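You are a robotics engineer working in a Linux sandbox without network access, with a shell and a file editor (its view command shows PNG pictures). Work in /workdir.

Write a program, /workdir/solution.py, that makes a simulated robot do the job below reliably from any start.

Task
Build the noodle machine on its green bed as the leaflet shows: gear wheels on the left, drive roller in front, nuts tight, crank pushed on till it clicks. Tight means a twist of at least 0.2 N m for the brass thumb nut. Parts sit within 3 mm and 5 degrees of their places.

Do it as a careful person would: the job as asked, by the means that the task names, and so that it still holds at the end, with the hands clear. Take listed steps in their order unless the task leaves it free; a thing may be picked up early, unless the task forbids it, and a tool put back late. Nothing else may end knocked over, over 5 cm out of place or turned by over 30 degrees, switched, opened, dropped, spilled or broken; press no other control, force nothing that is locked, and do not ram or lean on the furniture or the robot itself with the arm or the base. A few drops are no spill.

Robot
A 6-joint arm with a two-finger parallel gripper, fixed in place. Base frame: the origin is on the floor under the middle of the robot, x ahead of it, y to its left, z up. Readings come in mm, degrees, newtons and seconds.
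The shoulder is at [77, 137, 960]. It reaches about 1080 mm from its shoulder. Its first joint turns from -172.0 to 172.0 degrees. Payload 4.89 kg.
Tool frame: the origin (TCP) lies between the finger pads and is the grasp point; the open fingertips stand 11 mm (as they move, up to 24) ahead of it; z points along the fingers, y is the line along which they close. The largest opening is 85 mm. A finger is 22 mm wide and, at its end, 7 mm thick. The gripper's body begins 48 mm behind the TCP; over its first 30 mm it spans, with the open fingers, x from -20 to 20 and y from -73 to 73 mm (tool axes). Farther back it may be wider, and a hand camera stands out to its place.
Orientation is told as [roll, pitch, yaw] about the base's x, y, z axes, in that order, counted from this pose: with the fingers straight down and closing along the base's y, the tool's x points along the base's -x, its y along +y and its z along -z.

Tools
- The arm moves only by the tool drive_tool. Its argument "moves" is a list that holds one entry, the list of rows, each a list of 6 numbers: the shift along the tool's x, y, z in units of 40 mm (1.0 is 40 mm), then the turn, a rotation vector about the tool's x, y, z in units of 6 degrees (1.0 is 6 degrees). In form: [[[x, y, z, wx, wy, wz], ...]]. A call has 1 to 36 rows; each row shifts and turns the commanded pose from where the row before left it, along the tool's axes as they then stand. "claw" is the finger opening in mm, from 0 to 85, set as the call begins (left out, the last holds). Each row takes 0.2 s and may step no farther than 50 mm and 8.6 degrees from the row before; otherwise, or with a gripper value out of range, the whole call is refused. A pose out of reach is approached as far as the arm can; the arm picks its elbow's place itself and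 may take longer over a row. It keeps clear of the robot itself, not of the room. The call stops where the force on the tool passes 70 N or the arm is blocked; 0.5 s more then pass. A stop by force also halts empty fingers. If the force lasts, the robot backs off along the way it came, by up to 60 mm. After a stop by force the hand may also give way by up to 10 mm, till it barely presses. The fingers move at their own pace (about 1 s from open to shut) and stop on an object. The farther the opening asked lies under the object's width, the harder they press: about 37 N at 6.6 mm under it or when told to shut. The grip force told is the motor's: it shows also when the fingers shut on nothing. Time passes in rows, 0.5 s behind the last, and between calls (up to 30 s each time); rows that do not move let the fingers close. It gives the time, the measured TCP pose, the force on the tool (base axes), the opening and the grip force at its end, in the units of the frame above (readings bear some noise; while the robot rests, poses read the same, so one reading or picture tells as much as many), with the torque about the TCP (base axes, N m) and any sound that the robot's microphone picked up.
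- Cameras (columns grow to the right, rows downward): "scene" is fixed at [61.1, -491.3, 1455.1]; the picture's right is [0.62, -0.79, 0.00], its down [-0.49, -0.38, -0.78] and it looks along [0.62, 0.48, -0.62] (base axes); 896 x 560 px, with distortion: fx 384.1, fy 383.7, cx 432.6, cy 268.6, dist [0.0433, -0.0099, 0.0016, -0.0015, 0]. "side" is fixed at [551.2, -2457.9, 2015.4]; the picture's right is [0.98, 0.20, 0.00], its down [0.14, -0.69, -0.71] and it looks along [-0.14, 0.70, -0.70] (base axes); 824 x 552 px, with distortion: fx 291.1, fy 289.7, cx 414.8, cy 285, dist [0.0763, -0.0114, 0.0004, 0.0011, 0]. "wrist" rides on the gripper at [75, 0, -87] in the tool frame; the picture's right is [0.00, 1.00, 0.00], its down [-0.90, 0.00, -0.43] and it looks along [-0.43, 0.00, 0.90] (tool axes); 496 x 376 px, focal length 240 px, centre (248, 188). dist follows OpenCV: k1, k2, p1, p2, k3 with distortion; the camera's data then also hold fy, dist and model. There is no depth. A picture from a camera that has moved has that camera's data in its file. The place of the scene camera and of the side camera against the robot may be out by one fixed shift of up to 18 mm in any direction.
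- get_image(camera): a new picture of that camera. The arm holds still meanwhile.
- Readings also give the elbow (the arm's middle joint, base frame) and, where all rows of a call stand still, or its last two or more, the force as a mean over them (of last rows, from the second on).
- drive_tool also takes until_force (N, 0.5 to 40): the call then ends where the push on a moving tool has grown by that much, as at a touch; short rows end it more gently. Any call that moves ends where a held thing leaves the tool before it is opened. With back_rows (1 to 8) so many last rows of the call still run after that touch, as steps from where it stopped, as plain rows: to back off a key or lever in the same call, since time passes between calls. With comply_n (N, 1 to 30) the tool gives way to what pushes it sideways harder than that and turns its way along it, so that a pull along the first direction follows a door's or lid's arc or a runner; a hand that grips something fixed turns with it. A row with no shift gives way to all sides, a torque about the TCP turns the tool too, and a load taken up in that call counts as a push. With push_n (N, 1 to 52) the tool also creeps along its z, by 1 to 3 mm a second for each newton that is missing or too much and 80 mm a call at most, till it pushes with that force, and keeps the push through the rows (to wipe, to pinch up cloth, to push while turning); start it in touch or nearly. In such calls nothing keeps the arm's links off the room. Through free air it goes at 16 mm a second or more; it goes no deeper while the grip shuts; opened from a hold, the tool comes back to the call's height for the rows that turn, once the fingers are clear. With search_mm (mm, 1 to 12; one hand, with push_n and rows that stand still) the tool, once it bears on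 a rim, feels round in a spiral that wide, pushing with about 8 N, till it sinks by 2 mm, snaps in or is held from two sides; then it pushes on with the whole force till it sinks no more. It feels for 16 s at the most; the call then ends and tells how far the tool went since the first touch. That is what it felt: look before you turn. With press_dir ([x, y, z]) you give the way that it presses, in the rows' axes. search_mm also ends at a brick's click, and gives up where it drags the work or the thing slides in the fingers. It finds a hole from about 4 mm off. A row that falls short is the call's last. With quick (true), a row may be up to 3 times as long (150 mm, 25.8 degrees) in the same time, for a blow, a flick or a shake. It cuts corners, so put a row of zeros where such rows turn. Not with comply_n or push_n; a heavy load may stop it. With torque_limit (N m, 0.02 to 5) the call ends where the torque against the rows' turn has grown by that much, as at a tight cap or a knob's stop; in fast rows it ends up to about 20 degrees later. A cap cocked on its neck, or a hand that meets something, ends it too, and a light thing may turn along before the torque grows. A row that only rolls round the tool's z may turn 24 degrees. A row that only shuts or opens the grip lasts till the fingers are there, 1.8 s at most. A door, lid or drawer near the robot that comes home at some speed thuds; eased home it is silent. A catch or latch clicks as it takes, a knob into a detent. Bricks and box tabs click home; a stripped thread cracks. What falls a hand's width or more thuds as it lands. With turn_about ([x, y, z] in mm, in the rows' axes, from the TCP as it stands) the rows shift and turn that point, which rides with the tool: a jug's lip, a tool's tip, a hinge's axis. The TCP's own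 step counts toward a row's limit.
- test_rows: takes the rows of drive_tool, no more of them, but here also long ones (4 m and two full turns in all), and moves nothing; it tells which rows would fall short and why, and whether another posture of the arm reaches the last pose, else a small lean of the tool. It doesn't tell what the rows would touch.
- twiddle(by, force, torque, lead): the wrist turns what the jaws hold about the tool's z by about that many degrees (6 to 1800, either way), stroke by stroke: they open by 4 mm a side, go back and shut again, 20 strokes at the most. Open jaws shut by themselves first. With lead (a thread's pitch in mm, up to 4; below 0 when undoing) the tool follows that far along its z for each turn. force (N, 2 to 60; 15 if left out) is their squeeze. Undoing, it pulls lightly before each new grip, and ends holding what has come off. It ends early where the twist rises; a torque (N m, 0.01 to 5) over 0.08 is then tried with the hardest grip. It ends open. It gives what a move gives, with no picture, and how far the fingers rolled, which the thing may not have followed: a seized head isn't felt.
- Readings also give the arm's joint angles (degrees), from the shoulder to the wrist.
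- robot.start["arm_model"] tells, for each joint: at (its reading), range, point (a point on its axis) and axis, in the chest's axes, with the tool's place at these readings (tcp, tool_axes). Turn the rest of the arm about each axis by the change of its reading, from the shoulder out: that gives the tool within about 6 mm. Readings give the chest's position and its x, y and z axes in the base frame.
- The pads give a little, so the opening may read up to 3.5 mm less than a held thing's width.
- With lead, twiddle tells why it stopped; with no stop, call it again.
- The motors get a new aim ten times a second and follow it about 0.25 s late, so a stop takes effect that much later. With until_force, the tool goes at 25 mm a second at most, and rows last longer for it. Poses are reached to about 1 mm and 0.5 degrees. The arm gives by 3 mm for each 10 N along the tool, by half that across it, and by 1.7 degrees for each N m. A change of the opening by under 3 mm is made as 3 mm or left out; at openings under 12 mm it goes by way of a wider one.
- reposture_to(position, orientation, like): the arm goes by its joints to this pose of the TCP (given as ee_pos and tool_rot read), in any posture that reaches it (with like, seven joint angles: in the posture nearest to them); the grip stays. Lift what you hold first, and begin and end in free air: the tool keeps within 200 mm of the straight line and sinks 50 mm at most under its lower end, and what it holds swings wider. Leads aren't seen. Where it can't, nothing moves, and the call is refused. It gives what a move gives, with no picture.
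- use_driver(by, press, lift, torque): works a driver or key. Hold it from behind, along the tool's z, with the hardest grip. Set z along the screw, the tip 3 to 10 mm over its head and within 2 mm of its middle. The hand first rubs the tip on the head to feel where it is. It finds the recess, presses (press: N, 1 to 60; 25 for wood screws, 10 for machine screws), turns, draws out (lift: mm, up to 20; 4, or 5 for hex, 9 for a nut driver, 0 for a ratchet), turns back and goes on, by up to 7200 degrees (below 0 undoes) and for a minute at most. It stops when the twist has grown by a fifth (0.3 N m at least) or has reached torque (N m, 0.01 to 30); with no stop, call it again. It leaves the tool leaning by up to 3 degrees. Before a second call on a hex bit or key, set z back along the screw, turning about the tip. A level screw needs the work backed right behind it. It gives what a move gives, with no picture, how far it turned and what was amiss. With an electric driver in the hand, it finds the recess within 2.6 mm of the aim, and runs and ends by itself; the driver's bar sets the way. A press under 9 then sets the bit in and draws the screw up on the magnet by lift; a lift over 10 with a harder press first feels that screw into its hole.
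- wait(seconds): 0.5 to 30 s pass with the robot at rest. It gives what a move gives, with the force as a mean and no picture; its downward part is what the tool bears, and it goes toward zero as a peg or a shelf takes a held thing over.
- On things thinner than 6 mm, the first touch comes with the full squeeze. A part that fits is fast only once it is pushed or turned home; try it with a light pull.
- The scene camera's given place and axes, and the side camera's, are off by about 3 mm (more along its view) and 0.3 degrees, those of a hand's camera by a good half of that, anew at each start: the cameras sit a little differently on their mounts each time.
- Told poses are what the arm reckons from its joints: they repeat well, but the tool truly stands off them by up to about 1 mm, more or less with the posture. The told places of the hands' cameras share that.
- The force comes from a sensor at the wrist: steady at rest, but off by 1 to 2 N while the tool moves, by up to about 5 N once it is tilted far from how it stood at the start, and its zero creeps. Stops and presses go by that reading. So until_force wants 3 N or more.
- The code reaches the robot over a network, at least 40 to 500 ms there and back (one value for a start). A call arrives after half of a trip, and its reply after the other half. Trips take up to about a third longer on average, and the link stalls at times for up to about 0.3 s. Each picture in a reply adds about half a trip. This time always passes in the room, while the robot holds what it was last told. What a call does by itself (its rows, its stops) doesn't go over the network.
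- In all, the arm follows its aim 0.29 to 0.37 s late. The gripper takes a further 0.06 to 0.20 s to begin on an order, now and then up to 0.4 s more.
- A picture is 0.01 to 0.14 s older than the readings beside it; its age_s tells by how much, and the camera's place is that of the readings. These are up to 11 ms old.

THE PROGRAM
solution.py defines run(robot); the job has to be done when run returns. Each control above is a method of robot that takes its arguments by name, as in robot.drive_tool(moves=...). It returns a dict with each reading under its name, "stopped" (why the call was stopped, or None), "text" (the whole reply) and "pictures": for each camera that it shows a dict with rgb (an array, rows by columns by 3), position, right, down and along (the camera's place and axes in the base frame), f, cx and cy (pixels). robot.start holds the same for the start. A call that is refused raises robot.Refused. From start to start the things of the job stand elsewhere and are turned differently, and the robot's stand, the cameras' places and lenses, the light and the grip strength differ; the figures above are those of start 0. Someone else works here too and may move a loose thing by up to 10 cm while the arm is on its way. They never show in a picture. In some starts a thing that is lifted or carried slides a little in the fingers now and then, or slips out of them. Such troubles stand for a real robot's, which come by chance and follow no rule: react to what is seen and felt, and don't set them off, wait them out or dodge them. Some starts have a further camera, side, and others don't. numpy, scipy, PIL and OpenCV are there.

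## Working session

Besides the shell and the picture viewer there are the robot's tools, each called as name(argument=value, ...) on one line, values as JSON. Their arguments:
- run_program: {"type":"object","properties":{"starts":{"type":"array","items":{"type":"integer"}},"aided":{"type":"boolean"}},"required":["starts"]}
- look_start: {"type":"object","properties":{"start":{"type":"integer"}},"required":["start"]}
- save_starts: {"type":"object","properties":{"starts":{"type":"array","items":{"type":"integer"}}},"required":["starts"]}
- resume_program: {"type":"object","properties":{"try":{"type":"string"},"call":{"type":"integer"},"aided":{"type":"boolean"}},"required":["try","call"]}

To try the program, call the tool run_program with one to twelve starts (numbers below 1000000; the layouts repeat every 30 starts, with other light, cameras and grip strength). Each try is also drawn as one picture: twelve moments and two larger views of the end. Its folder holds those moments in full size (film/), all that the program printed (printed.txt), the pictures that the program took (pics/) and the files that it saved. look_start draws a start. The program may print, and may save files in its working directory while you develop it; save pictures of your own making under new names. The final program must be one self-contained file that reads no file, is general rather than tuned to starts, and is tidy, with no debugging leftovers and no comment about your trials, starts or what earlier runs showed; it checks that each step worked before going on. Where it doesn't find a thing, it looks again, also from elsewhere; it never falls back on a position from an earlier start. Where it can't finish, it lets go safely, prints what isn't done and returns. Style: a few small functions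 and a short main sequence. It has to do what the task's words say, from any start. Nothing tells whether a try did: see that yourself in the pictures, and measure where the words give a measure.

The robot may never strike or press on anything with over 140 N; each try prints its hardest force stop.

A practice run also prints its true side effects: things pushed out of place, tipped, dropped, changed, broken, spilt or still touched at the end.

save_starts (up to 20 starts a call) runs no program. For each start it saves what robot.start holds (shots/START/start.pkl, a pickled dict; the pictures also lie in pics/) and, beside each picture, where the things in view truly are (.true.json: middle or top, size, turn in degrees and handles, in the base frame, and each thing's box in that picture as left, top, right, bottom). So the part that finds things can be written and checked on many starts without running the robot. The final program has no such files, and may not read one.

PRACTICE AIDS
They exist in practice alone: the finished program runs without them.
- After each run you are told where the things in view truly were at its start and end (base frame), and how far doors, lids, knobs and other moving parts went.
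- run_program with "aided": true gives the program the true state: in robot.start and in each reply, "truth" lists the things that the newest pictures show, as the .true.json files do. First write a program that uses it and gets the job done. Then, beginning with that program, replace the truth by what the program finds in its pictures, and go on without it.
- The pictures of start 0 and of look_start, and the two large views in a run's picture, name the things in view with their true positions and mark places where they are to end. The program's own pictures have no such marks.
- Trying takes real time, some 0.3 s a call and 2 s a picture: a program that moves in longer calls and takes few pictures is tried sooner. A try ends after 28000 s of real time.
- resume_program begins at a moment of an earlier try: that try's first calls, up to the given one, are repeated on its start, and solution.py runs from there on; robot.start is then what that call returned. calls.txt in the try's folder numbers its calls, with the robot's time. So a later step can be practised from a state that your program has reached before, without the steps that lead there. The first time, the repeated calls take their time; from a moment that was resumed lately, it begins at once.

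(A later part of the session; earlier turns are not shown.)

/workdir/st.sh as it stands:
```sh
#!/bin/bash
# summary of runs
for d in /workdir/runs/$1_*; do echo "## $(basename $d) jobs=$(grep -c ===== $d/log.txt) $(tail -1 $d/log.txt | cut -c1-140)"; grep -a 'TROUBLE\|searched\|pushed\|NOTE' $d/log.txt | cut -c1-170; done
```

run_program(starts=[60,64,69,70,86,87,88,89,61,62])

```text
start 60: the program ran to its end; ended at 1491 s after 411 calls; force stops 0; side effects: none; picture: runs/028_start60/film.png
truly, at the start (base frame, mm): flour pan middle [772.0, -282.0, 751.0], turned -43.0 degrees; side cheek middle [430.0, -232.0, 768.0], turned 109.0 degrees; bearing block middle [530.0, -99.0, 760.0], turned 47.0 degrees; top bar middle [547.0, -263.0, 752.0], turned 30.0 degrees; side cheek middle [665.0, -341.0, 768.0], turned -53.0 degrees; bearing block middle [642.0, -411.0, 760.0], turned -47.0 degrees; top bar middle [571.0, -402.0, 752.0], turned -42.0 degrees; noodle comb middle [714.0, 117.0, 773.0], turned -128.0 degrees; noodle comb middle [740.0, 97.0, 773.0], turned -128.0 degrees; grooved roller middle [773.0, 77.0, 780.0], turned -38.0 degrees; grooved roller middle [809.0, 50.0, 780.0], turned -38.0 degrees; long drive roller middle [843.0, 12.0, 780.0], turned -38.0 degrees; short smooth roller middle [891.0, -13.0, 780.0], turned -38.0 degrees; dough hopper middle [1065.0, -174.0, 760.0], turned 104.0 degrees; brass thumb nut middle [379.0, -301.0, 748.0], turned -157.0 degrees; brass thumb nut middle [479.0, -341.0, 748.0], turned -160.0 degrees
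truly, at the end (base frame, mm): flour pan middle [662.0, -137.0, 765.0], turned 45.0 degrees; side cheek middle [708.0, -90.0, 781.0], turned 135.0 degrees; bearing block middle [614.0, -185.0, 829.0], turned -45.0 degrees; top bar middle [615.0, -185.0, 861.0], turned -45.0 degrees; side cheek middle [614.0, -184.0, 781.0], turned -45.0 degrees; bearing block middle [708.0, -91.0, 829.0], turned -45.0 degrees; top bar middle [708.0, -92.0, 861.0], turned -45.0 degrees; noodle comb middle [683.0, -159.0, 793.0], turned -135.0 degrees; noodle comb middle [638.0, -115.0, 793.0], turned -135.0 degrees; grooved roller middle [674.0, -143.0, 803.0], turned -45.0 degrees; grooved roller middle [654.0, -125.0, 803.0], turned -45.0 degrees; long drive roller middle [645.0, -127.0, 843.0], turned 135.0 degrees; short smooth roller middle [678.0, -147.0, 843.0], turned -45.0 degrees; dough hopper middle [661.0, -137.0, 883.0], turned -135.0 degrees; brass thumb nut middle [675.0, -59.0, 871.0], turned 132.0 degrees; brass thumb nut middle [582.0, -152.0, 871.0], turned 135.0 degrees
ALL DONE
real 2054

start 64: the program ran to its end; ended at 1487 s after 395 calls; force stops 0; side effects: none; picture: runs/028_start64/film.png
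truly, at the start (base frame, mm): flour pan middle [629.0, 216.0, 751.0], turned 4.0 degrees; side cheek middle [365.0, 93.0, 768.0], turned -16.0 degrees; bearing block middle [402.0, 19.0, 760.0], turned 175.0 degrees; top bar middle [439.0, -41.0, 752.0], turned 4.0 degrees; side cheek middle [324.0, 303.0, 768.0], turned -118.0 degrees; bearing block middle [593.0, 14.0, 760.0], turned 109.0 degrees; top bar middle [660.0, 33.0, 752.0], turned 94.0 degrees; noodle comb middle [343.0, 483.0, 773.0], turned -95.0 degrees; noodle comb middle [375.0, 480.0, 773.0], turned -95.0 degrees; grooved roller middle [414.0, 481.0, 780.0], turned -5.0 degrees; grooved roller middle [459.0, 477.0, 780.0], turned -5.0 degrees; long drive roller middle [508.0, 463.0, 780.0], turned -5.0 degrees; short smooth roller middle [561.0, 467.0, 780.0], turned -5.0 degrees; dough hopper middle [690.0, 463.0, 760.0], turned -162.0 degrees; brass thumb nut middle [366.0, -106.0, 748.0], turned -66.0 degrees; brass thumb nut middle [444.0, -119.0, 748.0], turned -94.0 degrees
truly, at the end (base frame, mm): flour pan middle [465.0, 220.0, 765.0], turned 91.0 degrees; side cheek middle [464.0, 154.0, 781.0], turned 0.0 degrees; bearing block middle [465.0, 154.0, 829.0], turned 180.0 degrees; top bar middle [465.0, 286.0, 861.0], turned 0.0 degrees; side cheek middle [465.0, 286.0, 781.0], turned 180.0 degrees; bearing block middle [465.0, 287.0, 829.0], turned -180.0 degrees; top bar middle [466.0, 153.0, 861.0], turned 180.0 degrees; noodle comb middle [496.0, 221.0, 793.0], turned -90.0 degrees; noodle comb middle [434.0, 220.0, 793.0], turned -90.0 degrees; grooved roller middle [478.0, 226.0, 803.0], turned 0.0 degrees; grooved roller middle [451.0, 224.0, 803.0], turned 0.0 degrees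; long drive roller middle [447.0, 216.0, 843.0], turned 180.0 degrees; short smooth roller middle [483.0, 225.0, 843.0], turned 0.0 degrees; dough hopper middle [465.0, 220.0, 883.0], turned -90.0 degrees; brass thumb nut middle [511.0, 154.0, 871.0], turned -93.0 degrees; brass thumb nut middle [511.0, 286.0, 871.0], turned -116.0 degrees
ALL DONE
real 2026

start 69: the program ran to its end; ended at 847 s after 256 calls; force stops 0; side effects: none; picture: runs/028_start69/film.png
truly, at the start (base frame, mm): flour pan middle [828.0, -203.0, 751.0], turned -47.0 degrees; side cheek middle [548.0, -81.0, 768.0], turned -134.0 degrees; bearing block middle [548.0, -217.0, 760.0], turned -38.0 degrees; top bar middle [474.0, -208.0, 752.0], turned -48.0 degrees; side cheek middle [694.0, -262.0, 768.0], turned 146.0 degrees; bearing block middle [658.0, -337.0, 760.0], turned -37.0 degrees; top bar middle [611.0, -367.0, 752.0], turned -53.0 degrees; noodle comb middle [770.0, 110.0, 773.0], turned -128.0 degrees; noodle comb middle [796.0, 90.0, 773.0], turned -128.0 degrees; grooved roller middle [829.0, 70.0, 780.0], turned -38.0 degrees; grooved roller middle [865.0, 42.0, 780.0], turned -38.0 degrees; long drive roller middle [899.0, 4.0, 780.0], turned -38.0 degrees; short smooth roller middle [946.0, -22.0, 780.0], turned -38.0 degrees; dough hopper middle [1064.0, -101.0, 760.0], turned -130.0 degrees; brass thumb nut middle [423.0, -278.0, 748.0], turned 29.0 degrees; brass thumb nut middle [483.0, -286.0, 748.0], turned -125.0 degrees
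truly, at the end (base frame, mm): flour pan middle [697.0, -103.0, 765.0], turned 45.0 degrees; side cheek middle [650.0, -148.0, 782.0], turned 135.0 degrees; bearing block middle [548.0, -217.0, 760.0], turned -38.0 degrees; top bar middle [474.0, -208.0, 752.0], turned -48.0 degrees; side cheek middle [744.0, -56.0, 782.0], turned 135.0 degrees; bearing block middle [658.0, -337.0, 760.0], turned -37.0 degrees; top bar middle [611.0, -367.0, 752.0], turned -53.0 degrees; noodle comb middle [719.0, -123.0, 793.0], turned -135.0 degrees; noodle comb middle [735.0, 183.0, 743.0], turned 33.0 degrees; grooved roller middle [710.0, -108.0, 803.0], turned 135.0 degrees; grooved roller middle [690.0, -90.0, 803.0], turned -45.0 degrees; long drive roller middle [899.0, 4.0, 780.0], turned -38.0 degrees; short smooth roller middle [946.0, -22.0, 780.0], turned -38.0 degrees; dough hopper middle [1064.0, -101.0, 760.0], turned -130.0 degrees; brass thumb nut middle [423.0, -278.0, 748.0], turned 29.0 degrees; brass thumb nut middle [483.0, -286.0, 748.0], turned -125.0 degrees
globals(),robot=robot,fresh=fresh))
    ~~~~^^^^^^^^^^^^^^^^^^^^^^^^^^^^^^^^^^^^^^^^^^^^^
  File "<string>", line 8, in <module>
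  File "<string>", line 4, in complete
  File "solution.py", line 1646, in complete
    raise Trouble(reason)
<run_path>.Trouble: there is no free grip on the noodle comb

real 1182

start 70: the program ran to its end; ended at 1675 s after 434 calls; force stops 0; side effects: none; picture: runs/028_start70/film.png
truly, at the start (base frame, mm): flour pan middle [690.0, -264.0, 751.0], turned -44.0 degrees; side cheek middle [325.0, -191.0, 768.0], turned -128.0 degrees; bearing block middle [392.0, -286.0, 760.0], turned -53.0 degrees; top bar middle [358.0, -341.0, 752.0], turned -51.0 degrees; side cheek middle [434.0, -251.0, 768.0], turned -53.0 degrees; bearing block middle [521.0, -375.0, 760.0], turned 17.0 degrees; top bar middle [462.0, -442.0, 752.0], turned -46.0 degrees; noodle comb middle [629.0, 32.0, 773.0], turned -116.0 degrees; noodle comb middle [658.0, 18.0, 773.0], turned -116.0 degrees; grooved roller middle [696.0, 5.0, 780.0], turned -26.0 degrees; grooved roller middle [736.0, -14.0, 780.0], turned -26.0 degrees; long drive roller middle [777.0, -44.0, 780.0], turned -26.0 degrees; short smooth roller middle [829.0, -59.0, 780.0], turned -26.0 degrees; dough hopper middle [896.0, -191.0, 760.0], turned -133.0 degrees; brass thumb nut middle [247.0, -285.0, 748.0], turned -136.0 degrees; brass thumb nut middle [283.0, -357.0, 748.0], turned -55.0 degrees
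truly, at the end (base frame, mm): flour pan middle [554.0, -175.0, 765.0], turned 45.0 degrees; side cheek middle [601.0, -126.0, 781.0], turned -45.0 degrees; bearing block middle [508.0, -221.0, 829.0], turned -45.0 degrees; top bar middle [602.0, -127.0, 861.0], turned -45.0 degrees; side cheek middle [508.0, -219.0, 781.0], turned -45.0 degrees; bearing block middle [603.0, -127.0, 829.0], turned -44.0 degrees; top bar middle [508.0, -220.0, 861.0], turned -45.0 degrees; noodle comb middle [577.0, -195.0, 793.0], turned -135.0 degrees; noodle comb middle [533.0, -151.0, 793.0], turned -135.0 degrees; grooved roller middle [568.0, -179.0, 803.0], turned -45.0 degrees; grooved roller middle [549.0, -160.0, 803.0], turned -45.0 degrees; long drive roller middle [540.0, -163.0, 843.0], turned 135.0 degrees; short smooth roller middle [572.0, -184.0, 843.0], turned -45.0 degrees; dough hopper middle [556.0, -173.0, 883.0], turned -135.0 degrees; brass thumb nut middle [634.0, -159.0, 871.0], turned 156.0 degrees; brass thumb nut middle [476.0, -187.0, 871.0], turned -126.0 degrees
ALL DONE
real 2312

start 86: the program ran to its end; ended at 1652 s after 420 calls; force stops 0; side effects: none; picture: runs/028_start86/film.png
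truly, at the start (base frame, mm): flour pan middle [637.0, 364.0, 751.0], turned 0.0 degrees; side cheek middle [350.0, 279.0, 768.0], turned 88.0 degrees; bearing block middle [467.0, 140.0, 760.0], turned 0.0 degrees; top bar middle [305.0, 296.0, 752.0], turned -97.0 degrees; side cheek middle [642.0, 127.0, 768.0], turned 104.0 degrees; bearing block middle [696.0, 154.0, 760.0], turned -88.0 degrees; top bar middle [321.0, 116.0, 752.0], turned -102.0 degrees; noodle comb middle [328.0, 542.0, 773.0], turned -84.0 degrees; noodle comb middle [360.0, 545.0, 773.0], turned -84.0 degrees; grooved roller middle [398.0, 554.0, 780.0], turned 6.0 degrees; grooved roller middle [443.0, 559.0, 780.0], turned 6.0 degrees; long drive roller middle [494.0, 556.0, 780.0], turned 6.0 degrees; short smooth roller middle [545.0, 571.0, 780.0], turned 6.0 degrees; dough hopper middle [804.0, 545.0, 760.0], turned 19.0 degrees; brass thumb nut middle [414.0, 88.0, 748.0], turned -78.0 degrees; brass thumb nut middle [437.0, 24.0, 748.0], turned -81.0 degrees
truly, at the end (base frame, mm): flour pan middle [465.0, 320.0, 765.0], turned 90.0 degrees; side cheek middle [464.0, 254.0, 781.0], turned 0.0 degrees; bearing block middle [466.0, 387.0, 829.0], turned 0.0 degrees; top bar middle [465.0, 255.0, 861.0], turned -180.0 degrees; side cheek middle [466.0, 386.0, 781.0], turned 180.0 degrees; bearing block middle [465.0, 253.0, 829.0], turned 180.0 degrees; top bar middle [466.0, 386.0, 861.0], turned 180.0 degrees; noodle comb middle [496.0, 320.0, 793.0], turned -90.0 degrees; noodle comb middle [434.0, 321.0, 793.0], turned -90.0 degrees; grooved roller middle [478.0, 326.0, 803.0], turned -1.0 degrees; grooved roller middle [452.0, 324.0, 803.0], turned -1.0 degrees; long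 drive roller middle [446.0, 317.0, 843.0], turned 180.0 degrees; short smooth roller middle [484.0, 325.0, 843.0], turned 0.0 degrees; dough hopper middle [466.0, 321.0, 883.0], turned 90.0 degrees; brass thumb nut middle [419.0, 254.0, 871.0], turned -102.0 degrees; brass thumb nut middle [419.0, 386.0, 871.0], turned -108.0 degrees
ALL DONE
real 2271

start 87: the program ran to its end; ended at 1634 s after 410 calls; force stops 0; side effects: none; picture: runs/028_start87/film.png
truly, at the start (base frame, mm): flour pan middle [737.0, -363.0, 751.0], turned -37.0 degrees; side cheek middle [495.0, -314.0, 768.0], turned -50.0 degrees; bearing block middle [463.0, -356.0, 760.0], turned -34.0 degrees; top bar middle [425.0, -395.0, 752.0], turned -40.0 degrees; side cheek middle [328.0, -319.0, 768.0], turned -114.0 degrees; bearing block middle [591.0, -446.0, 760.0], turned -40.0 degrees; top bar middle [658.0, -512.0, 752.0], turned 38.0 degrees; noodle comb middle [689.0, 10.0, 773.0], turned -144.0 degrees; noodle comb middle [708.0, -16.0, 773.0], turned -144.0 degrees; grooved roller middle [735.0, -45.0, 780.0], turned -54.0 degrees; grooved roller middle [761.0, -81.0, 780.0], turned -54.0 degrees; long drive roller middle [784.0, -126.0, 780.0], turned -54.0 degrees; short smooth roller middle [822.0, -164.0, 780.0], turned -54.0 degrees; dough hopper middle [952.0, -225.0, 760.0], turned 130.0 degrees; brass thumb nut middle [333.0, -409.0, 748.0], turned -158.0 degrees; brass thumb nut middle [376.0, -438.0, 748.0], turned -129.0 degrees
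truly, at the end (base frame, mm): flour pan middle [625.0, -244.0, 765.0], turned 45.0 degrees; side cheek middle [579.0, -290.0, 781.0], turned -45.0 degrees; bearing block middle [673.0, -197.0, 829.0], turned -45.0 degrees; top bar middle [579.0, -290.0, 861.0], turned -45.0 degrees; side cheek middle [672.0, -197.0, 781.0], turned -45.0 degrees; bearing block middle [580.0, -291.0, 829.0], turned -45.0 degrees; top bar middle [673.0, -197.0, 861.0], turned -45.0 degrees; noodle comb middle [647.0, -265.0, 793.0], turned -135.0 degrees; noodle comb middle [603.0, -222.0, 793.0], turned -135.0 degrees; grooved roller middle [639.0, -249.0, 803.0], turned -45.0 degrees; grooved roller middle [620.0, -230.0, 803.0], turned -45.0 degrees; long drive roller middle [611.0, -233.0, 843.0], turned 135.0 degrees; short smooth roller middle [643.0, -253.0, 843.0], turned -45.0 degrees; dough hopper middle [627.0, -243.0, 883.0], turned -135.0 degrees; brass thumb nut middle [547.0, -258.0, 871.0], turned 135.0 degrees; brass thumb nut middle [612.0, -323.0, 871.0], turned 162.0 degrees
ALL DONE
real 2179

start 88: the program ran to its end; ended at 1585 s after 425 calls; force stops 0; side effects: none; picture: runs/028_start88/film.png
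truly, at the start (base frame, mm): flour pan middle [817.0, -287.0, 751.0], turned -37.0 degrees; side cheek middle [554.0, -123.0, 768.0], turned 56.0 degrees; bearing block middle [440.0, -270.0, 760.0], turned 124.0 degrees; top bar middle [533.0, -323.0, 752.0], turned 61.0 degrees; side cheek middle [673.0, -345.0, 768.0], turned -31.0 degrees; bearing block middle [664.0, -424.0, 760.0], turned -45.0 degrees; top bar middle [611.0, -464.0, 752.0], turned -42.0 degrees; noodle comb middle [806.0, 75.0, 773.0], turned -131.0 degrees; noodle comb middle [830.0, 55.0, 773.0], turned -131.0 degrees; grooved roller middle [863.0, 33.0, 780.0], turned -41.0 degrees; grooved roller middle [897.0, 3.0, 780.0], turned -41.0 degrees; long drive roller middle [930.0, -36.0, 780.0], turned -41.0 degrees; short smooth roller middle [975.0, -64.0, 780.0], turned -41.0 degrees; dough hopper middle [1088.0, -190.0, 760.0], turned 178.0 degrees; brass thumb nut middle [371.0, -306.0, 748.0], turned -139.0 degrees; brass thumb nut middle [436.0, -357.0, 748.0], turned -110.0 degrees
truly, at the end (base frame, mm): flour pan middle [697.0, -173.0, 765.0], turned 45.0 degrees; side cheek middle [743.0, -126.0, 781.0], turned -45.0 degrees; bearing block middle [743.0, -126.0, 829.0], turned 135.0 degrees; top bar middle [743.0, -126.0, 861.0], turned 135.0 degrees; side cheek middle [650.0, -219.0, 781.0], turned -45.0 degrees; bearing block middle [650.0, -221.0, 829.0], turned -45.0 degrees; top bar middle [650.0, -221.0, 861.0], turned -45.0 degrees; noodle comb middle [718.0, -195.0, 793.0], turned -135.0 degrees; noodle comb middle [674.0, -150.0, 793.0], turned -135.0 degrees; grooved roller middle [709.0, -179.0, 803.0], turned -45.0 degrees; grooved roller middle [690.0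, -160.0, 803.0], turned -45.0 degrees; long drive roller middle [681.0, -162.0, 843.0], turned 136.0 degrees; short smooth roller middle [713.0, -183.0, 843.0], turned -44.0 degrees; dough hopper middle [697.0, -173.0, 883.0], turned -135.0 degrees; brass thumb nut middle [776.0, -159.0, 871.0], turned 153.0 degrees; brass thumb nut middle [682.0, -252.0, 871.0], turned 178.0 degrees
ALL DONE
real 2160

start 89: the program ran to its end; ended at 1637 s after 466 calls; force stops 0; side effects: none; picture: runs/028_start89/film.png
truly, at the start (base frame, mm): flour pan middle [700.0, -326.0, 751.0], turned -39.0 degrees; side cheek middle [372.0, -231.0, 768.0], turned 16.0 degrees; bearing block middle [468.0, -137.0, 760.0], turned 9.0 degrees; top bar middle [410.0, -341.0, 752.0], turned 33.0 degrees; side cheek middle [595.0, -409.0, 768.0], turned -68.0 degrees; bearing block middle [541.0, -460.0, 760.0], turned -39.0 degrees; top bar middle [489.0, -477.0, 752.0], turned -45.0 degrees; noodle comb middle [663.0, 40.0, 773.0], turned -136.0 degrees; noodle comb middle [686.0, 17.0, 773.0], turned -136.0 degrees; grooved roller middle [716.0, -8.0, 780.0], turned -46.0 degrees; grooved roller middle [747.0, -40.0, 780.0], turned -46.0 degrees; long drive roller middle [776.0, -82.0, 780.0], turned -46.0 degrees; short smooth roller middle [819.0, -114.0, 780.0], turned -46.0 degrees; dough hopper middle [904.0, -199.0, 760.0], turned -63.0 degrees; brass thumb nut middle [267.0, -327.0, 748.0], turned -157.0 degrees; brass thumb nut middle [324.0, -385.0, 748.0], turned -137.0 degrees
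truly, at the end (base frame, mm): flour pan middle [590.0, -208.0, 765.0], turned 45.0 degrees; side cheek middle [636.0, -162.0, 781.0], turned -45.0 degrees; bearing block middle [637.0, -161.0, 829.0], turned -45.0 degrees; top bar middle [543.0, -256.0, 861.0], turned -45.0 degrees; side cheek middle [544.0, -255.0, 781.0], turned -45.0 degrees; bearing block middle [543.0, -256.0, 829.0], turned -45.0 degrees; top bar middle [638.0, -162.0, 861.0], turned -45.0 degrees; noodle comb middle [612.0, -230.0, 793.0], turned -135.0 degrees; noodle comb middle [569.0, -186.0, 793.0], turned -135.0 degrees; grooved roller middle [603.0, -214.0, 803.0], turned -45.0 degrees; grooved roller middle [584.0, -196.0, 803.0], turned -45.0 degrees; long drive roller middle [575.0, -197.0, 843.0], turned 135.0 degrees; short smooth roller middle [606.0, -219.0, 843.0], turned -45.0 degrees; dough hopper middle [591.0, -208.0, 883.0], turned 45.0 degrees; brass thumb nut middle [511.0, -223.0, 871.0], turned 133.0 degrees; brass thumb nut middle [670.0, -194.0, 871.0], turned 156.0 degrees
ALL DONE
real 2308

start 61: the program ran to its end; ended at 1477 s after 395 calls; force stops 0; side effects: none; picture: runs/028_start61/film.png
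truly, at the start (base frame, mm): flour pan middle [634.0, 356.0, 751.0], turned 11.0 degrees; side cheek middle [299.0, 367.0, 768.0], turned -85.0 degrees; bearing block middle [318.0, 86.0, 760.0], turned 78.0 degrees; top bar middle [359.0, 337.0, 752.0], turned 97.0 degrees; side cheek middle [639.0, 222.0, 768.0], turned -4.0 degrees; bearing block middle [616.0, 110.0, 760.0], turned -38.0 degrees; top bar middle [449.0, 134.0, 752.0], turned -110.0 degrees; noodle comb middle [352.0, 548.0, 773.0], turned -91.0 degrees; noodle comb middle [384.0, 547.0, 773.0], turned -91.0 degrees; grooved roller middle [424.0, 551.0, 780.0], turned -1.0 degrees; grooved roller middle [469.0, 549.0, 780.0], turned -1.0 degrees; long drive roller middle [518.0, 540.0, 780.0], turned -1.0 degrees; short smooth roller middle [572.0, 547.0, 780.0], turned -1.0 degrees; dough hopper middle [792.0, 581.0, 760.0], turned 56.0 degrees; brass thumb nut middle [370.0, -14.0, 748.0], turned -104.0 degrees; brass thumb nut middle [508.0, 47.0, 748.0], turned -95.0 degrees
truly, at the end (base frame, mm): flour pan middle [465.0, 320.0, 765.0], turned 90.0 degrees; side cheek middle [464.0, 386.0, 781.0], turned -180.0 degrees; bearing block middle [465.0, 254.0, 829.0], turned 0.0 degrees; top bar middle [465.0, 254.0, 861.0], turned -180.0 degrees; side cheek middle [464.0, 253.0, 781.0], turned 0.0 degrees; bearing block middle [465.0, 387.0, 829.0], turned 0.0 degrees; top bar middle [465.0, 386.0, 861.0], turned 180.0 degrees; noodle comb middle [495.0, 321.0, 793.0], turned -90.0 degrees; noodle comb middle [434.0, 320.0, 793.0], turned -90.0 degrees; grooved roller middle [478.0, 325.0, 803.0], turned 0.0 degrees; grooved roller middle [451.0, 324.0, 803.0], turned 0.0 degrees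; long drive roller middle [447.0, 317.0, 843.0], turned -180.0 degrees; short smooth roller middle [483.0, 325.0, 843.0], turned 0.0 degrees; dough hopper middle [465.0, 321.0, 883.0], turned 90.0 degrees; brass thumb nut middle [511.0, 386.0, 871.0], turned -129.0 degrees; brass thumb nut middle [511.0, 254.0, 871.0], turned -123.0 degrees
ALL DONE
real 2088

start 62: the program ran to its end; ended at 1489 s after 397 calls; force stops 0; side effects: none; picture: runs/028_start62/film.png
truly, at the start (base frame, mm): flour pan middle [838.0, -115.0, 751.0], turned 48.0 degrees; side cheek middle [413.0, -90.0, 768.0], turned 34.0 degrees; bearing block middle [501.0, -146.0, 760.0], turned -77.0 degrees; top bar middle [477.0, -228.0, 752.0], turned -44.0 degrees; side cheek middle [564.0, 5.0, 768.0], turned 21.0 degrees; bearing block middle [714.0, -250.0, 760.0], turned 173.0 degrees; top bar middle [616.0, -295.0, 752.0], turned 139.0 degrees; noodle comb middle [784.0, 198.0, 773.0], turned -137.0 degrees; noodle comb middle [805.0, 174.0, 773.0], turned -137.0 degrees; grooved roller middle [836.0, 149.0, 780.0], turned -47.0 degrees; grooved roller middle [866.0, 116.0, 780.0], turned -47.0 degrees; long drive roller middle [894.0, 74.0, 780.0], turned -47.0 degrees; short smooth roller middle [937.0, 41.0, 780.0], turned -47.0 degrees; dough hopper middle [1060.0, -105.0, 760.0], turned 63.0 degrees; brass thumb nut middle [356.0, -192.0, 748.0], turned -136.0 degrees; brass thumb nut middle [391.0, -234.0, 748.0], turned -104.0 degrees
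truly, at the end (base frame, mm): flour pan middle [662.0, -66.0, 765.0], turned 45.0 degrees; side cheek middle [707.0, -21.0, 781.0], turned -45.0 degrees; bearing block middle [708.0, -20.0, 829.0], turned -45.0 degrees; top bar middle [708.0, -21.0, 861.0], turned -45.0 degrees; side cheek middle [613.0, -114.0, 781.0], turned -45.0 degrees; bearing block middle [614.0, -114.0, 829.0], turned 135.0 degrees; top bar middle [614.0, -114.0, 861.0], turned 135.0 degrees; noodle comb middle [682.0, -89.0, 793.0], turned -135.0 degrees; noodle comb middle [639.0, -45.0, 793.0], turned -135.0 degrees; grooved roller middle [673.0, -73.0, 803.0], turned -45.0 degrees; grooved roller middle [654.0, -55.0, 803.0], turned -45.0 degrees; long drive roller middle [645.0, -56.0, 843.0], turned 135.0 degrees; short smooth roller middle [677.0, -77.0, 843.0], turned -45.0 degrees; dough hopper middle [661.0, -68.0, 883.0], turned 45.0 degrees; brass thumb nut middle [740.0, -53.0, 871.0], turned 156.0 degrees; brass thumb nut middle [582.0, -81.0, 871.0], turned -172.0 degrees
ALL DONE
real 2032
```

```bash
cd /workdir && ./st.sh 028 | cut -c1-150; grep -A60 "===== front noodle" runs/028_start69/log.txt | grep -v "  see \|machine\|rack \|travel" | cut -c1-150 | head -24
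```

```text
## 028_start60 jobs=19 [410] ALL DONE
[171] searched 1.85 [ 0.76  0.3  -1.72  0.09  0.51 -0.01] stopped in row 6: it sank and bears again, or is held from two sides; the commanded pose is 
## 028_start61 jobs=19 [394] ALL DONE
[152] searched 1.92 [ 0.55 -0.1  -1.92  0.    0.06 -0.02] stopped in row 6: it sank and bears again, or is held from two sides; the commanded pose is 
## 028_start62 jobs=19 [396] ALL DONE
## 028_start64 jobs=19 [394] ALL DONE
[85] searched -1.24 [-0.21  1.14  1.24 -0.01 -3.95  0.28] stopped in row 6: it sank and bears again, or is held from two sides; the commanded pose is 
## 028_start69 jobs=7 <run_path>.Trouble: there is no free grip on the noodle comb
[86] searched -0.21 [ 0.25  0.51  0.22  0.01 -4.19  0.27] stopped in row 6: it sank and bears again, or is held from two sides; the commanded pose is 
[131] TROUBLE front noodle comb a part has slipped out of the fingers [716.89 -24.74 931.6 ] 0.0
[141] TROUBLE front noodle comb there is no free grip on the noodle comb [710.72 -54.9  978.18] 85.2
[152] TROUBLE front noodle comb there is no free grip on the noodle comb [ 692.27 -139.08  978.51] 85.2
[162] TROUBLE front noodle comb there is no free grip on the noodle comb [ 707.22 -139.22  940.11] 85.2
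[173] TROUBLE front noodle comb there is no free grip on the noodle comb [ 689.98 -161.06 1015.42] 85.2
[183] TROUBLE front noodle comb there is no free grip on the noodle comb [ 710.68 -155.31  977.56] 85.2
[194] TROUBLE front noodle comb there is no free grip on the noodle comb [ 691.84 -141.66  978.71] 85.2
[204] TROUBLE front noodle comb there is no free grip on the noodle comb [ 707.07 -138.02  940.21] 85.2
[215] TROUBLE front noodle comb there is no free grip on the noodle comb [ 687.7  -159.84 1016.16] 85.2
[234] TROUBLE front noodle comb the fingers did not close on the noodle comb [ 710.14 -114.81  874.42] 14.0
[245] TROUBLE front noodle comb there is no free grip on the noodle comb [ 692.27 -138.19  978.58] 85.2
[255] TROUBLE front noodle comb there is no free grip on the noodle comb [ 709.12 -137.84  940.57] 85.2
## 028_start70 jobs=19 [433] ALL DONE
[58] searched 29.86 [  1.78   0.13 -29.85   0.16   0.38   0.04] None
[77] searched 30.11 [  0.28   0.48 -30.11   0.44   1.2    0.21] None
[163] searched 0.66 [-0.06  0.44 -0.65  0.38  0.39 -1.87] None
[228] searched -0.41 [0.95 0.46 0.42 0.23 0.23 0.16] stopped in row 6: it sank and bears again, or is held from two sides; the commanded pose is now t
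[262] searched 1.14 [ 1.1   0.49 -1.14  0.09  0.03  0.09] stopped in row 6: it sank and bears again, or is held from two sides; the commanded pose is 
[322] TROUBLE back right thumb nut the fingers did not close on the brass thumb nut [ 341.   -403.24  806.9 ] 34.7
[379] searched 0.85 [ 1.31  0.57 -0.84 -0.09 -0.48 -0.51] stopped in row 6: it sank and bears again, or is held from two sides; the commanded pose is 
## 028_start86 jobs=19 [419] ALL DONE
[159] searched 1.78 [-0.23  0.37 -1.78  0.15 -0.29 -0.05] stopped in row 6: it sank and bears again, or is held from two sides; the commanded pose is 
[178] searched 1.74 [ 1.27 -0.84 -1.75 -0.19 -0.37 -0.05] stopped in row 6: it sank and bears again, or is held from two sides; the commanded pose is 
[247] searched -1.95 [ 0.29  0.36  1.95 -0.48  0.27 -0.17] stopped in row 6: it sank and bears again, or is held from two sides; the commanded pose is
## 028_start87 jobs=19 [409] ALL DONE
[153] searched 1.54 [ 0.33  0.48 -1.54  0.19 -0.92 -0.32] stopped in row 6: it sank and bears again, or is held from two sides; the commanded pose is 
[171] searched 1.34 [-0.09  0.35 -1.34  0.04  0.97  0.13] stopped in row 6: it sank and bears again, or is held from two sides; the commanded pose is 
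[221] searched -1.7 [0.66 0.71 1.71 0.17 0.22 0.05] stopped in row 6: it sank and bears again, or is held from two sides; the commanded pose is now th
[239] searched -0.23 [ 0.82  0.41  0.23 -0.31  0.06 -0.48] stopped in row 6: it sank and bears again, or is held from two sides; the commanded pose is
[290] searched 1.68 [ 1.61  0.09 -1.67  0.3  -0.69 -0.02] stopped in row 6: it sank and bears again, or is held from two sides; the commanded pose is 
## 028_start88 jobs=19 [424] ALL DONE
[200] searched 5.97 [ 0.48 -4.9  -3.53  1.2   4.01 -3.72] stopped in row 6: it sank and bears again, or is held from two sides; the commanded pose is 
[213] searched 1.12 [ 1.71 -0.95 -0.55  1.38  2.86 -1.04] stopped in row 6: it sank and bears again, or is held from two sides; the commanded pose is 
[420] searched 1.31 [-2.38 -1.31  0.48  0.68  0.43 -0.83] stopped in row 6: it sank and bears again, or is held from two sides; the commanded pose is 
## 028_start89 jobs=19 [465] ALL DONE
[184] searched 0.74 [ 0.23  0.07 -0.74 -0.4   5.74 -0.45] stopped in row 6: it sank and bears again, or is held from two sides; the commanded pose is 
[251] TROUBLE right top bar the fingers did not close on the top bar [ 411.69 -339.43  806.65] 30.1
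[123] ===== front noodle comb
[123] choose 4.21 0.0 6 [ 0.   -0.   24.49] [-0.  0. -1.]
[125] choose 4.21 0.0 6 [ 0.   -0.   24.49] [-0.  0. -1.]
[128] gripped 6.0 [ 0.28 -0.18  0.34] [-0.27 -0.61  0.77 -0.    0.2   0.26]
[130] hold 0.88 [-0.19  0.34 -0.69  1.5   0.67 -0.05] 6.0 [ 0.69 -0.36 -0.24]
[131] TROUBLE front noodle comb a part has slipped out of the fingers [716.89 -24.74 931.6 ] 0.0
[133] inspect front noodle comb 0.08 0.68 [-0.7   1.91  0.09 -0.34 -0.03 -0.29]
[135] inspect front noodle comb 0.08 0.7 [-0.74  1.72  0.96 -0.44  0.66 -0.81]
[141] found noodle comb 0.06 [735.09 136.78 777.55] 32.43 [ 0. -0.  1.]
[141] found noodle comb 0.64 [ 719.28 -125.06  808.15] 44.43 [-0.02 -0.1   0.99]
[141] turn over noodle comb [ 719.28 -125.06  808.15] [-0.02 -0.1   0.99] None
[141] TROUBLE front noodle comb there is no free grip on the noodle comb [710.72 -54.9  978.18] 85.2
[143] inspect front noodle comb 0.08 0.38 [-0.84 -0.79  0.08  0.23 -0.27 -0.66]
[145] inspect front noodle comb 0.08 0.47 [-0.93 -0.13 -0.61  0.05 -0.37 -1.86]
[152] found noodle comb 0.37 [ 720.98 -126.36  809.2 ] 44.94 [ 0.03 -0.34  0.94]
[152] found noodle comb 0.67 [ 719.18 -125.67  802.71] 43.84 [-0.12 -0.12  0.99]
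[152] turn over noodle comb [ 719.18 -125.67  802.71] [-0.12 -0.12  0.99] None
[152] TROUBLE front noodle comb there is no free grip on the noodle comb [ 692.27 -139.08  978.51] 85.2
[154] inspect front noodle comb 0.08 0.52 [-0.59  1.45  0.13 -0.23 -0.17 -0.2 ]
[156] inspect front noodle comb 0.08 0.66 [-0.48  1.41  1.32 -0.29 -0.43 -0.15]
[162] found noodle comb 0.67 [ 717.78 -128.11  803.7 ] 45.48 [ 0.03 -0.32  0.95]
[162] turn over noodle comb [ 717.78 -128.11  803.7 ] [ 0.03 -0.32  0.95] None
[162] TROUBLE front noodle comb there is no free grip on the noodle comb [ 707.22 -139.22  940.11] 85.2
[164] inspect front noodle comb 0.08 0.68 [-0.54  1.96  0.08 -0.38 -0.09 -0.54]
```

```bash
cd /workdir && grep -B7 -A12 "did not close" runs/028_start70/log.txt | grep -v "machine\|rack \|travel" | cut -c1-140;echo; grep -B9 -A16 "did not close" runs/028_start89/log.txt | grep -v "machine\|rack \|travel" | cut -c1-140; ls runs/028_start89 | grep "^s2[45]"; ls runs/028_start70 | grep "^s3[12]"
```

```text
[315] SAVED
[315] ===== back right thumb nut
[315] choose 0.0 0.0 25 [-0.    0.   25.96] [ 0.  0. -1.]
[317]   see brass thumb nut 0.88 [ 0.16 -0.45  0.02 -0.  ]
[317]   see brass thumb nut 0.83 [-0.29  0.27  0.01 -0.  ]
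[317] choose 0.0 0.0 25 [-0.    0.   25.96] [ 0.  0. -1.]
[320] gripped 0.0 [-0.15 -0.07  0.49] [-0.23  0.18 -0.59 -0.   -0.1  -0.1 ]
[322] TROUBLE back right thumb nut the fingers did not close on the brass thumb nut [ 341.   -403.24  806.9 ] 34.7
[328]   see brass thumb nut 0.82 [ 0.14 -0.61  0.01 -0.  ]
[328]   see brass thumb nut 0.59 [-0.35  0.33 -0.   -0.  ]
[328]   see crank 0.86 [-0.1  -0.29  0.    0.75]
[328]   see brass thumb nut 0.84 [-0.07 -0.69  0.   -0.  ]
[328]   see crank 0.79 [-0.02 -0.75 -0.03  0.02]
[328] found brass thumb nut 0.93 [ 268.16 -377.11  740.07] 0.01 [ 0. -0.  1.]
[328] choose 0.0 0.0 25 [ 0.    0.   25.96] [-0. -0. -1.]
[331]   see brass thumb nut 0.88 [ 0.48  0.71 -0.02  0.  ]
[331]   see crank 0.81 [-0.31  0.33 -0.03 -0.73]
[331]   see brass thumb nut 0.88 [ 0.43  0.19 -0.01  0.  ]
[331] choose 0.0 0.0 25 [ 0.    0.   25.96] [-0. -0. -1.]
[334] gripped 25.7 [-0.17 -0.04  0.42] [-0.02  0.99  0.13 -0.1  -0.   -0.  ]

[243] SAVED
[243] ===== right top bar
[243] choose 2.46 0.0 20 [ 0.  -0.  26.7] [-0.  0. -1.]
[246]   see brass thumb nut 0.8 [ 0.18 -0.22 -0.    0.  ]
[246]   see brass thumb nut 0.84 [ 0.28 -0.08 -0.01  0.  ]
[246]   see top bar 0.89 [-0.04 -0.08 -0.03  0.04]
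[246]   see crank 0.83 [-0.14  0.31 -0.01  0.21]
[246] choose 2.46 0.0 20 [ 0.  -0.  26.7] [-0.  0. -1.]
[249] gripped 0.0 [0.38 0.56 0.41] [ 0.42 -0.24 -0.5   0.    0.1  -0.03]
[251] TROUBLE right top bar the fingers did not close on the top bar [ 411.69 -339.43  806.65] 30.1
[257]   see brass thumb nut 0.93 [-0.1   0.31 -0.01  0.  ]
[257]   see brass thumb nut 0.9 [-0.37 -0.5  -0.    0.  ]
[257]   see brass thumb nut 0.91 [-0.01  0.35 -0.01  0.  ]
[257]   see brass thumb nut 0.88 [ 0.39  0.19 -0.01  0.  ]
[257]   see brass thumb nut 0.9 [ 0.07  0.02 -0.01  0.  ]
[257]   see brass thumb nut 0.92 [-0.01  0.05 -0.01  0.  ]
[257]   see brass thumb nut 0.87 [-0.03 -0.04 -0.    0.  ]
[257]   see brass thumb nut 0.9 [-0.05 -0.06  0.   -0.  ]
[257]   see crank 0.79 [ 0.27  0.29 -0.01 -0.18]
[257]   see brass thumb nut 0.88 [-0.13 -0.14  0.   -0.  ]
[257]   see brass thumb nut 0.93 [-0.02 -0.07 -0.    0.  ]
[257]   see brass thumb nut 0.49 [-0.18  0.02  0.01 -0.  ]
[257]   see brass thumb nut 0.58 [-0.32  0.13  0.01 -0.  ]
[257]   see crank 0.89 [-0.14 -0.64 -0.02  0.47]
[257] found top bar 0.85 [ 352.82 -277.14  739.68] 34.78 [0. 0. 1.]
[257] choose 2.65 0.0 20 [-0.   0.  26.7] [ 0.  0. -1.]
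s241_080.jpg
s241_081.jpg
s243_082.jpg
s243_083.jpg
s246_084.jpg
s257_085.jpg
s257_086.jpg
s257_087.jpg
s257_088.jpg
s259_089.jpg
s317_093.jpg
s328_094.jpg
s328_095.jpg
s328_096.jpg
s328_097.jpg
```

View /workdir/runs/028_start88/film.png

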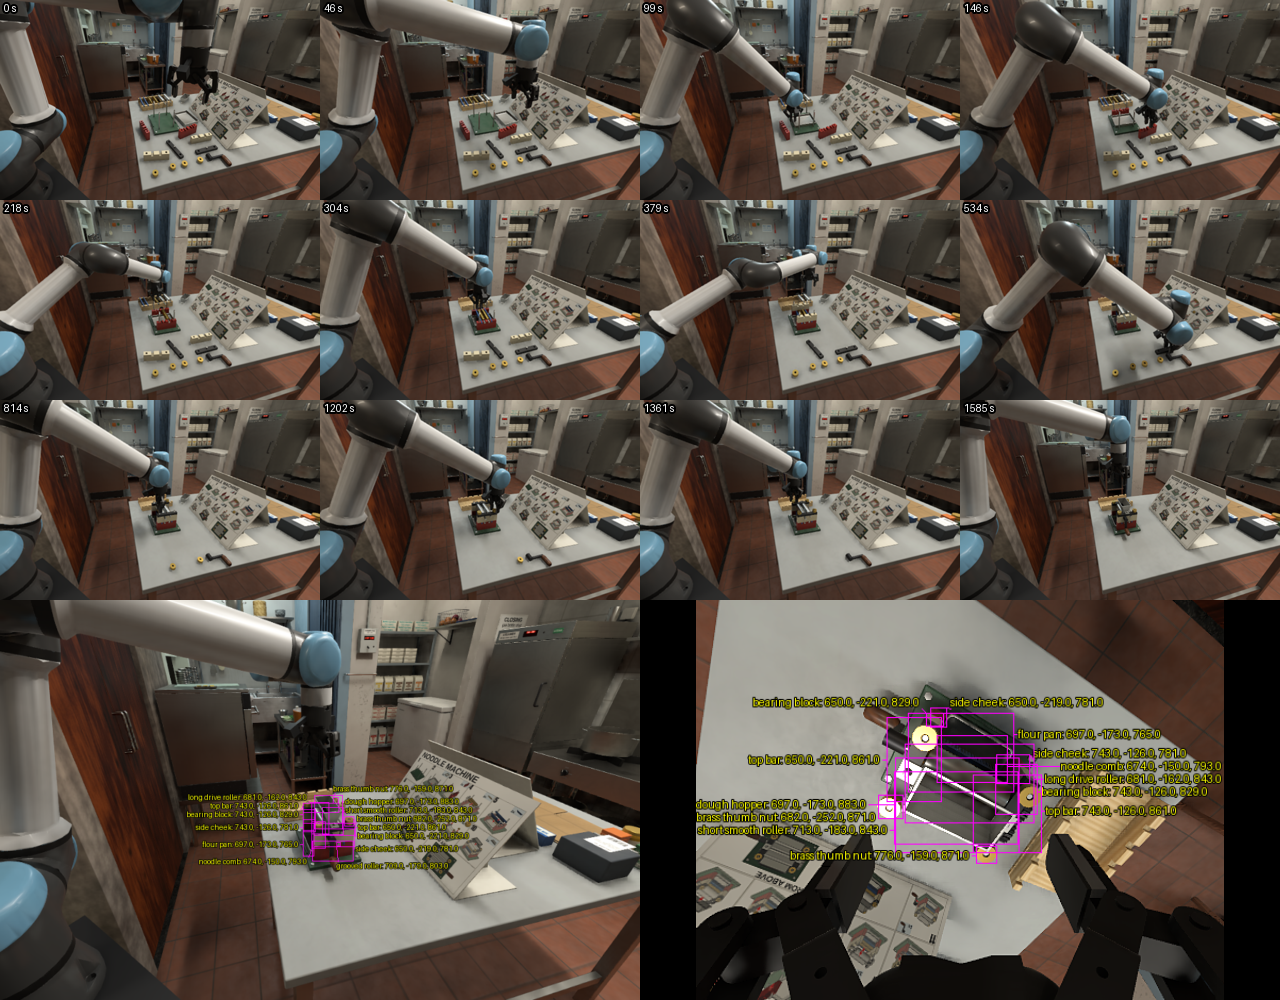

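```bash
cd /workdir && grep -A42 "===== front long" runs/028_start88/log.txt | grep -v "  see\|machine\|rack \|travel" | cut -c1-140 | head -22; grep -a "=====" runs/028_start89/log.txt | tr '\n' ' ' | sed 's/=====//g'; echo; grep -A60 "===== crank" runs/028_start88/log.txt | grep -v "  see\|machine\|rack \|travel" | cut -c1-160;  grep -h "inspect" runs/028_*/log.txt | grep -v "0.08" | python3 -c "
import sys,re,collections,numpy as np
D=collections.defaultdict(list)
for l in sys.stdin:
    m=re.match(r'\[\d+\] inspect (.*?) ([\d.]+) ([\d.]+) \[',l); D[' '.join(m[1].split()[-2:])].append((float(m[2]),float(m[3])))
for k,v in D.items(): v=np.array(v); print(k,len(v),'sure min/med',v[:,0].min(),np.median(v[:,0]),'misfit top',np.sort(v[:,1])[-4:])
"
```

```text
[184] ===== front long drive roller
[184] choose 0.37 0.0 35.0 [ 0.   -0.   15.71] [-0.  0. -1.]
[186] choose 0.37 0.0 35.0 [ 0.   -0.   15.71] [-0.  0. -1.]
[189] gripped 33.9 [-0.24 -0.53 -0.03] [-0.31 -0.55 -0.43  0.    0.    0.3 ]
[191] hold 0.72 [ 0.2   0.05  0.21 -0.17  0.21  0.1 ] 33.9 [ 0.18 -0.95 -4.49]
[193] hold 0.77 [ 0.    0.    0.01 -0.   -0.15 -0.11] 33.9 [-1.06 -0.39 -5.25]
[196] fall 0.0 [ 0.4  -3.03 -1.17  0.21 -0.04  0.29]
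[197] touched 6 18.52 18.9 [-0.5 -0.5 -3.7]
[198] touched 9 18.9 19.01 [ 0.2 -1.  -3. ]
[199] touched 12 19.01 19.03 [ 0.  -0.6 -2.7]
[200] searched 5.97 [ 0.48 -4.9  -3.53  1.2   4.01 -3.72] stopped in row 6: it sank and bears again, or is held from two sides; the commande
[201] touched 6 5.97 5.87 [-0.9  1.4 -4.1]
[202] touched 9 5.87 5.67 [-1.   0.2 -3.3]
[203] touched 12 5.67 5.17 [-1.1  1.  -4.1]
[206] hold 0.76 [ 0.47 -0.03  0.07  0.08 -2.74  0.14] 34.3 [-0.75  0.09 -5.05]
[209] fall 0.0 [ 0.51 -2.24 -0.59  0.24  0.26  0.63]
[210] touched 6 17.56 14.33 [ 0.1 -0.8  0.2]
[211] touched 9 14.33 13.94 [-1.  -1.1 -1.3]
[212] touched 12 13.94 13.94 [-0.3 -0.3 -1.1]
[213] searched 1.12 [ 1.71 -0.95 -0.55  1.38  2.86 -1.04] stopped in row 6: it sank and bears again, or is held from two sides; the commande
[217] inspect front long drive roller 0.76 0.52 [ 1.47  0.32  0.37 -0.   -0.1   1.29]
[217] SAVED
[24]  flour pan [40]  left side cheek [55]  right side cheek [72]  back grooved roller [88]  front grooved roller [105]  back noodle comb [121]  front noodle comb [136]  left bearing block [153]  right bearing block [168]  back short smooth roller [188]  front long drive roller [203]  left top bar [243]  right top bar [299]  back left thumb nut [332]  front right thumb nut [368]  back right thumb nut [401]  front left thumb nut [431]  dough hopper [448]  crank 
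[403] ===== crank
[403] choose 1.0 1.0 8 [22.   36.2  19.16] [-0.   -0.26 -0.97]
[406] choose 1.0 1.0 8 [22.   36.2  19.16] [-0.   -0.26 -0.97]
[409] gripped 8.2 [ 0.04 -0.04  1.66] [-0.68  0.16 -0.86  0.1  -0.1   0.39]
[411] hold 0.76 [-0.73  0.42 -0.08  0.33  0.86 -0.58] 8.2 [ 0.14  0.   -0.16]
[413] hold 0.86 [-0.15 -0.12  0.45  0.43  0.45  0.57] 8.2 [-0.99  0.55 -0.52]
[416] fall 0.0 [-0.42 -0.33  0.47 -0.15  0.33  0.12]
[417] touched 6 20.83 17.36 [-2.7 -1.3 -0.5]
[418] touched 9 17.36 17.15 [-2.4 -0.9 -0.4]
[419] touched 12 17.15 17.08 [-2.7 -0.9 -0.3]
[420] searched 1.31 [-2.38 -1.31  0.48  0.68  0.43 -0.83] stopped in row 6: it sank and bears again, or is held from two sides; the commanded pose is now the me
[424] inspect crank 0.65 0.45 [ 0.87 -0.39  0.98  1.71  0.51  0.2 ]
[424] SAVED
[424] ALL DONE
flour pan 10 sure min/med 1.01 1.07 misfit top [0.61 0.68 0.69 0.98]
side cheek 19 sure min/med 0.66 0.82 misfit top [0.55 0.71 0.97 2.46]
grooved roller 27 sure min/med 0.47 0.53 misfit top [0.86 0.91 0.93 0.98]
noodle comb 17 sure min/med 0.0 1.01 misfit top [0.38 0.4  0.43 2.4 ]
bearing block 17 sure min/med 0.83 0.92 misfit top [0.31 0.35 0.47 0.93]
smooth roller 9 sure min/med 0.68 0.75 misfit top [0.22 0.25 0.29 0.64]
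drive roller 9 sure min/med 0.7 0.75 misfit top [0.23 0.25 0.52 0.77]
top bar 26 sure min/med 0.71 0.83 misfit top [3.02 3.32 3.56 3.73]
thumb nut 43 sure min/med 0.34 0.9 misfit top [1.   1.29 1.34 1.75]
dough hopper 16 sure min/med 0.62 0.715 misfit top [1.16 1.28 1.51 2.94]
crank 9 sure min/med 0.65 0.77 misfit top [0.41 0.45 0.47 0.47]
```

```bash
cd /workdir && grep -H "inspect" runs/028_*/log.txt | grep -v "start69" | awk '{for(i=1;i<=NF;i++) if($i ~ /^\[/ && i>2){m=$(i-1);break}; if(m>0.85) print}' | cut -c10-130; sed -n '/===== left top bar/,/===== right top/p' runs/028_start89/log.txt | grep -v "  see\|machine\|rack \|travel" | cut -c1-140
```

```text
start60/log.txt:[224] inspect left top bar 0.89 0.93 [ 0.65 -0.39  2.69 -1.03 -0.61 -0.1 ]
start60/log.txt:[390] inspect dough hopper 0.65 1.28 [-0.27  0.21  3.84 -4.24  0.34 -0.12]
start61/log.txt:[55] inspect left side cheek 0.72 2.46 [ 0.12 -1.78  7.16 -1.   -0.6   0.1 ]
start61/log.txt:[376] inspect dough hopper 0.62 2.94 [-0.38 -0.42  8.8  -0.65 -1.08  0.17]
start62/log.txt:[218] inspect left top bar 0.84 1.0 [ 0.89  0.46  2.82  0.99 -0.07 -0.37]
start62/log.txt:[378] inspect dough hopper 0.63 1.16 [-0.77 -1.12  2.43  4.61 -0.03 -0.47]
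start64/log.txt:[106] inspect front grooved roller 0.52 0.91 [-0.09 -2.67 -0.51 -0.   -0.38 -0.95]
start64/log.txt:[375] inspect dough hopper 0.63 1.01 [-0.04 -2.85  1.06  0.45 -0.18 -0.16]
start70/log.txt:[40] inspect flour pan 1.07 0.91 [ 1.66  0.75 -0.11 -0.03 -0.08 -0.33]
start70/log.txt:[42] inspect flour pan 1.07 0.98 [ 1.76  0.83  0.26  0.06  0.04 -0.25]
start70/log.txt:[114] inspect front grooved roller 0.53 0.93 [ 0.13 -2.49 -1.23 -0.    0.03 -0.6 ]
start70/log.txt:[116] inspect front grooved roller 0.48 0.98 [-0.07 -2.8  -0.89 -0.   -0.07 -0.99]
start86/log.txt:[229] inspect left top bar 0.8 0.88 [-0.6  -0.22  2.55 -0.29  0.22 -0.29]
start86/log.txt:[269] inspect back left thumb nut 0.79 1.34 [-1.53 -0.23 11.7  -0.1  -0.76  0.  ]
start86/log.txt:[301] inspect front right thumb nut 0.83 1.75 [-2.19  0.03 12.79 -0.14 -0.09 -0.  ]
start86/log.txt:[334] inspect back right thumb nut 0.81 1.29 [-1.51 -0.63 11.49 -0.92 -0.7  -0.  ]
start86/log.txt:[367] inspect front left thumb nut 0.83 1.88 [-2.25 -0.08 13.16 -0.31 -0.18 -0.  ]
start87/log.txt:[175] inspect right bearing block 1.0 0.93 [ 0.89 -2.01  1.73 -2.45 -0.35 -0.17]
start88/log.txt:[72] inspect right side cheek 0.82 0.97 [ 0.74 -0.32  2.8   0.57 -0.06 -0.03]
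start88/log.txt:[401] inspect dough hopper 0.65 1.51 [-0.35  0.18  4.51 -4.33 -0.22  0.02]
start89/log.txt:[218] inspect left top bar 0.79 3.56 [ 0.88  0.67 10.63 -1.86  2.5  -0.2 ]
start89/log.txt:[220] inspect left top bar 0.8 3.32 [ 0.25  0.02  9.96 -4.75  3.72  0.38]
start89/log.txt:[241] inspect left top bar 0.93 0.86 [-1.76 -0.01 -1.9  -0.14  0.76 -0.13]
start89/log.txt:[274] inspect right top bar 0.8 3.73 [-0.43 -0.74 11.15  2.08 -1.36 -0.2 ]
start89/log.txt:[276] inspect right top bar 0.75 3.02 [ 0.94  0.15  9.    4.44 -2.53  0.26]
start89/log.txt:[348] inspect front right thumb nut 0.45 1.0 [-1.14  0.05 10.77 -0.09 -0.37  0.  ]
start89/log.txt:[446] inspect dough hopper 0.72 0.94 [ 0.07  2.76  0.56 -0.3   0.51  0.01]
[203] ===== left top bar
[203] choose 2.92 0.0 20 [ 0.  -0.  26.7] [-0.  0. -1.]
[205] choose 2.92 0.0 20 [ 0.  -0.  26.7] [-0.  0. -1.]
[208] gripped 20.1 [0.16 0.13 0.68] [-0.4  -0.09 -0.17 -0.4  -0.    0.15]
[210] hold 0.89 [ 0.63  0.07  0.12  0.19 -0.07 -0.16] 20.1 [ 0.27 -0.09 -0.9 ]
[212] hold 0.83 [ 0.01  0.03  0.02  0.15 -0.    0.02] 20.1 [ 0.15  0.28 -0.96]
[213] fall 9.0 [ 0.44  0.17 -0.7  -0.23 -0.07  0.01]
[214] lowered 2.1 [-0.54  0.19  3.17] False
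[218] inspect left top bar 0.79 3.56 [ 0.88  0.67 10.63 -1.86  2.5  -0.2 ]
[220] inspect left top bar 0.8 3.32 [ 0.25  0.02  9.96 -4.75  3.72  0.38]
[226] choose 7.84 0.0 20 [ 0.  -0.  26.7] [-0.  0. -1.]
[228] choose 8.09 0.0 20 [ 0.  -0.  26.7] [-0.  0. -1.]
[231] gripped 20.1 [-0.12  0.23 -0.06] [-0.49  0.08  0.14 -0.03 -0.07  0.03]
[233] hold 0.8 [ 0.83  0.21  0.83  0.72 -0.56 -0.02] 20.1 [ 0.23  0.24 -1.27]
[235] hold 0.82 [-0.01  0.03  0.03  0.11  0.14 -0.02] 20.1 [ 0.2   0.27 -0.89]
[236] fall 8.5 [-0.52 -0.26 -0.54  0.26  0.17  0.  ]
[237] lowered 0.23 [ 0.24 -0.06 -0.84] False
[241] inspect left top bar 0.93 0.86 [-1.76 -0.01 -1.9  -0.14  0.76 -0.13]
[243] inspect left top bar 0.88 0.35 [-0.93 -0.25 -0.39 -0.29  0.31  0.01]
[243] SAVED
[243] ===== right top bar
```

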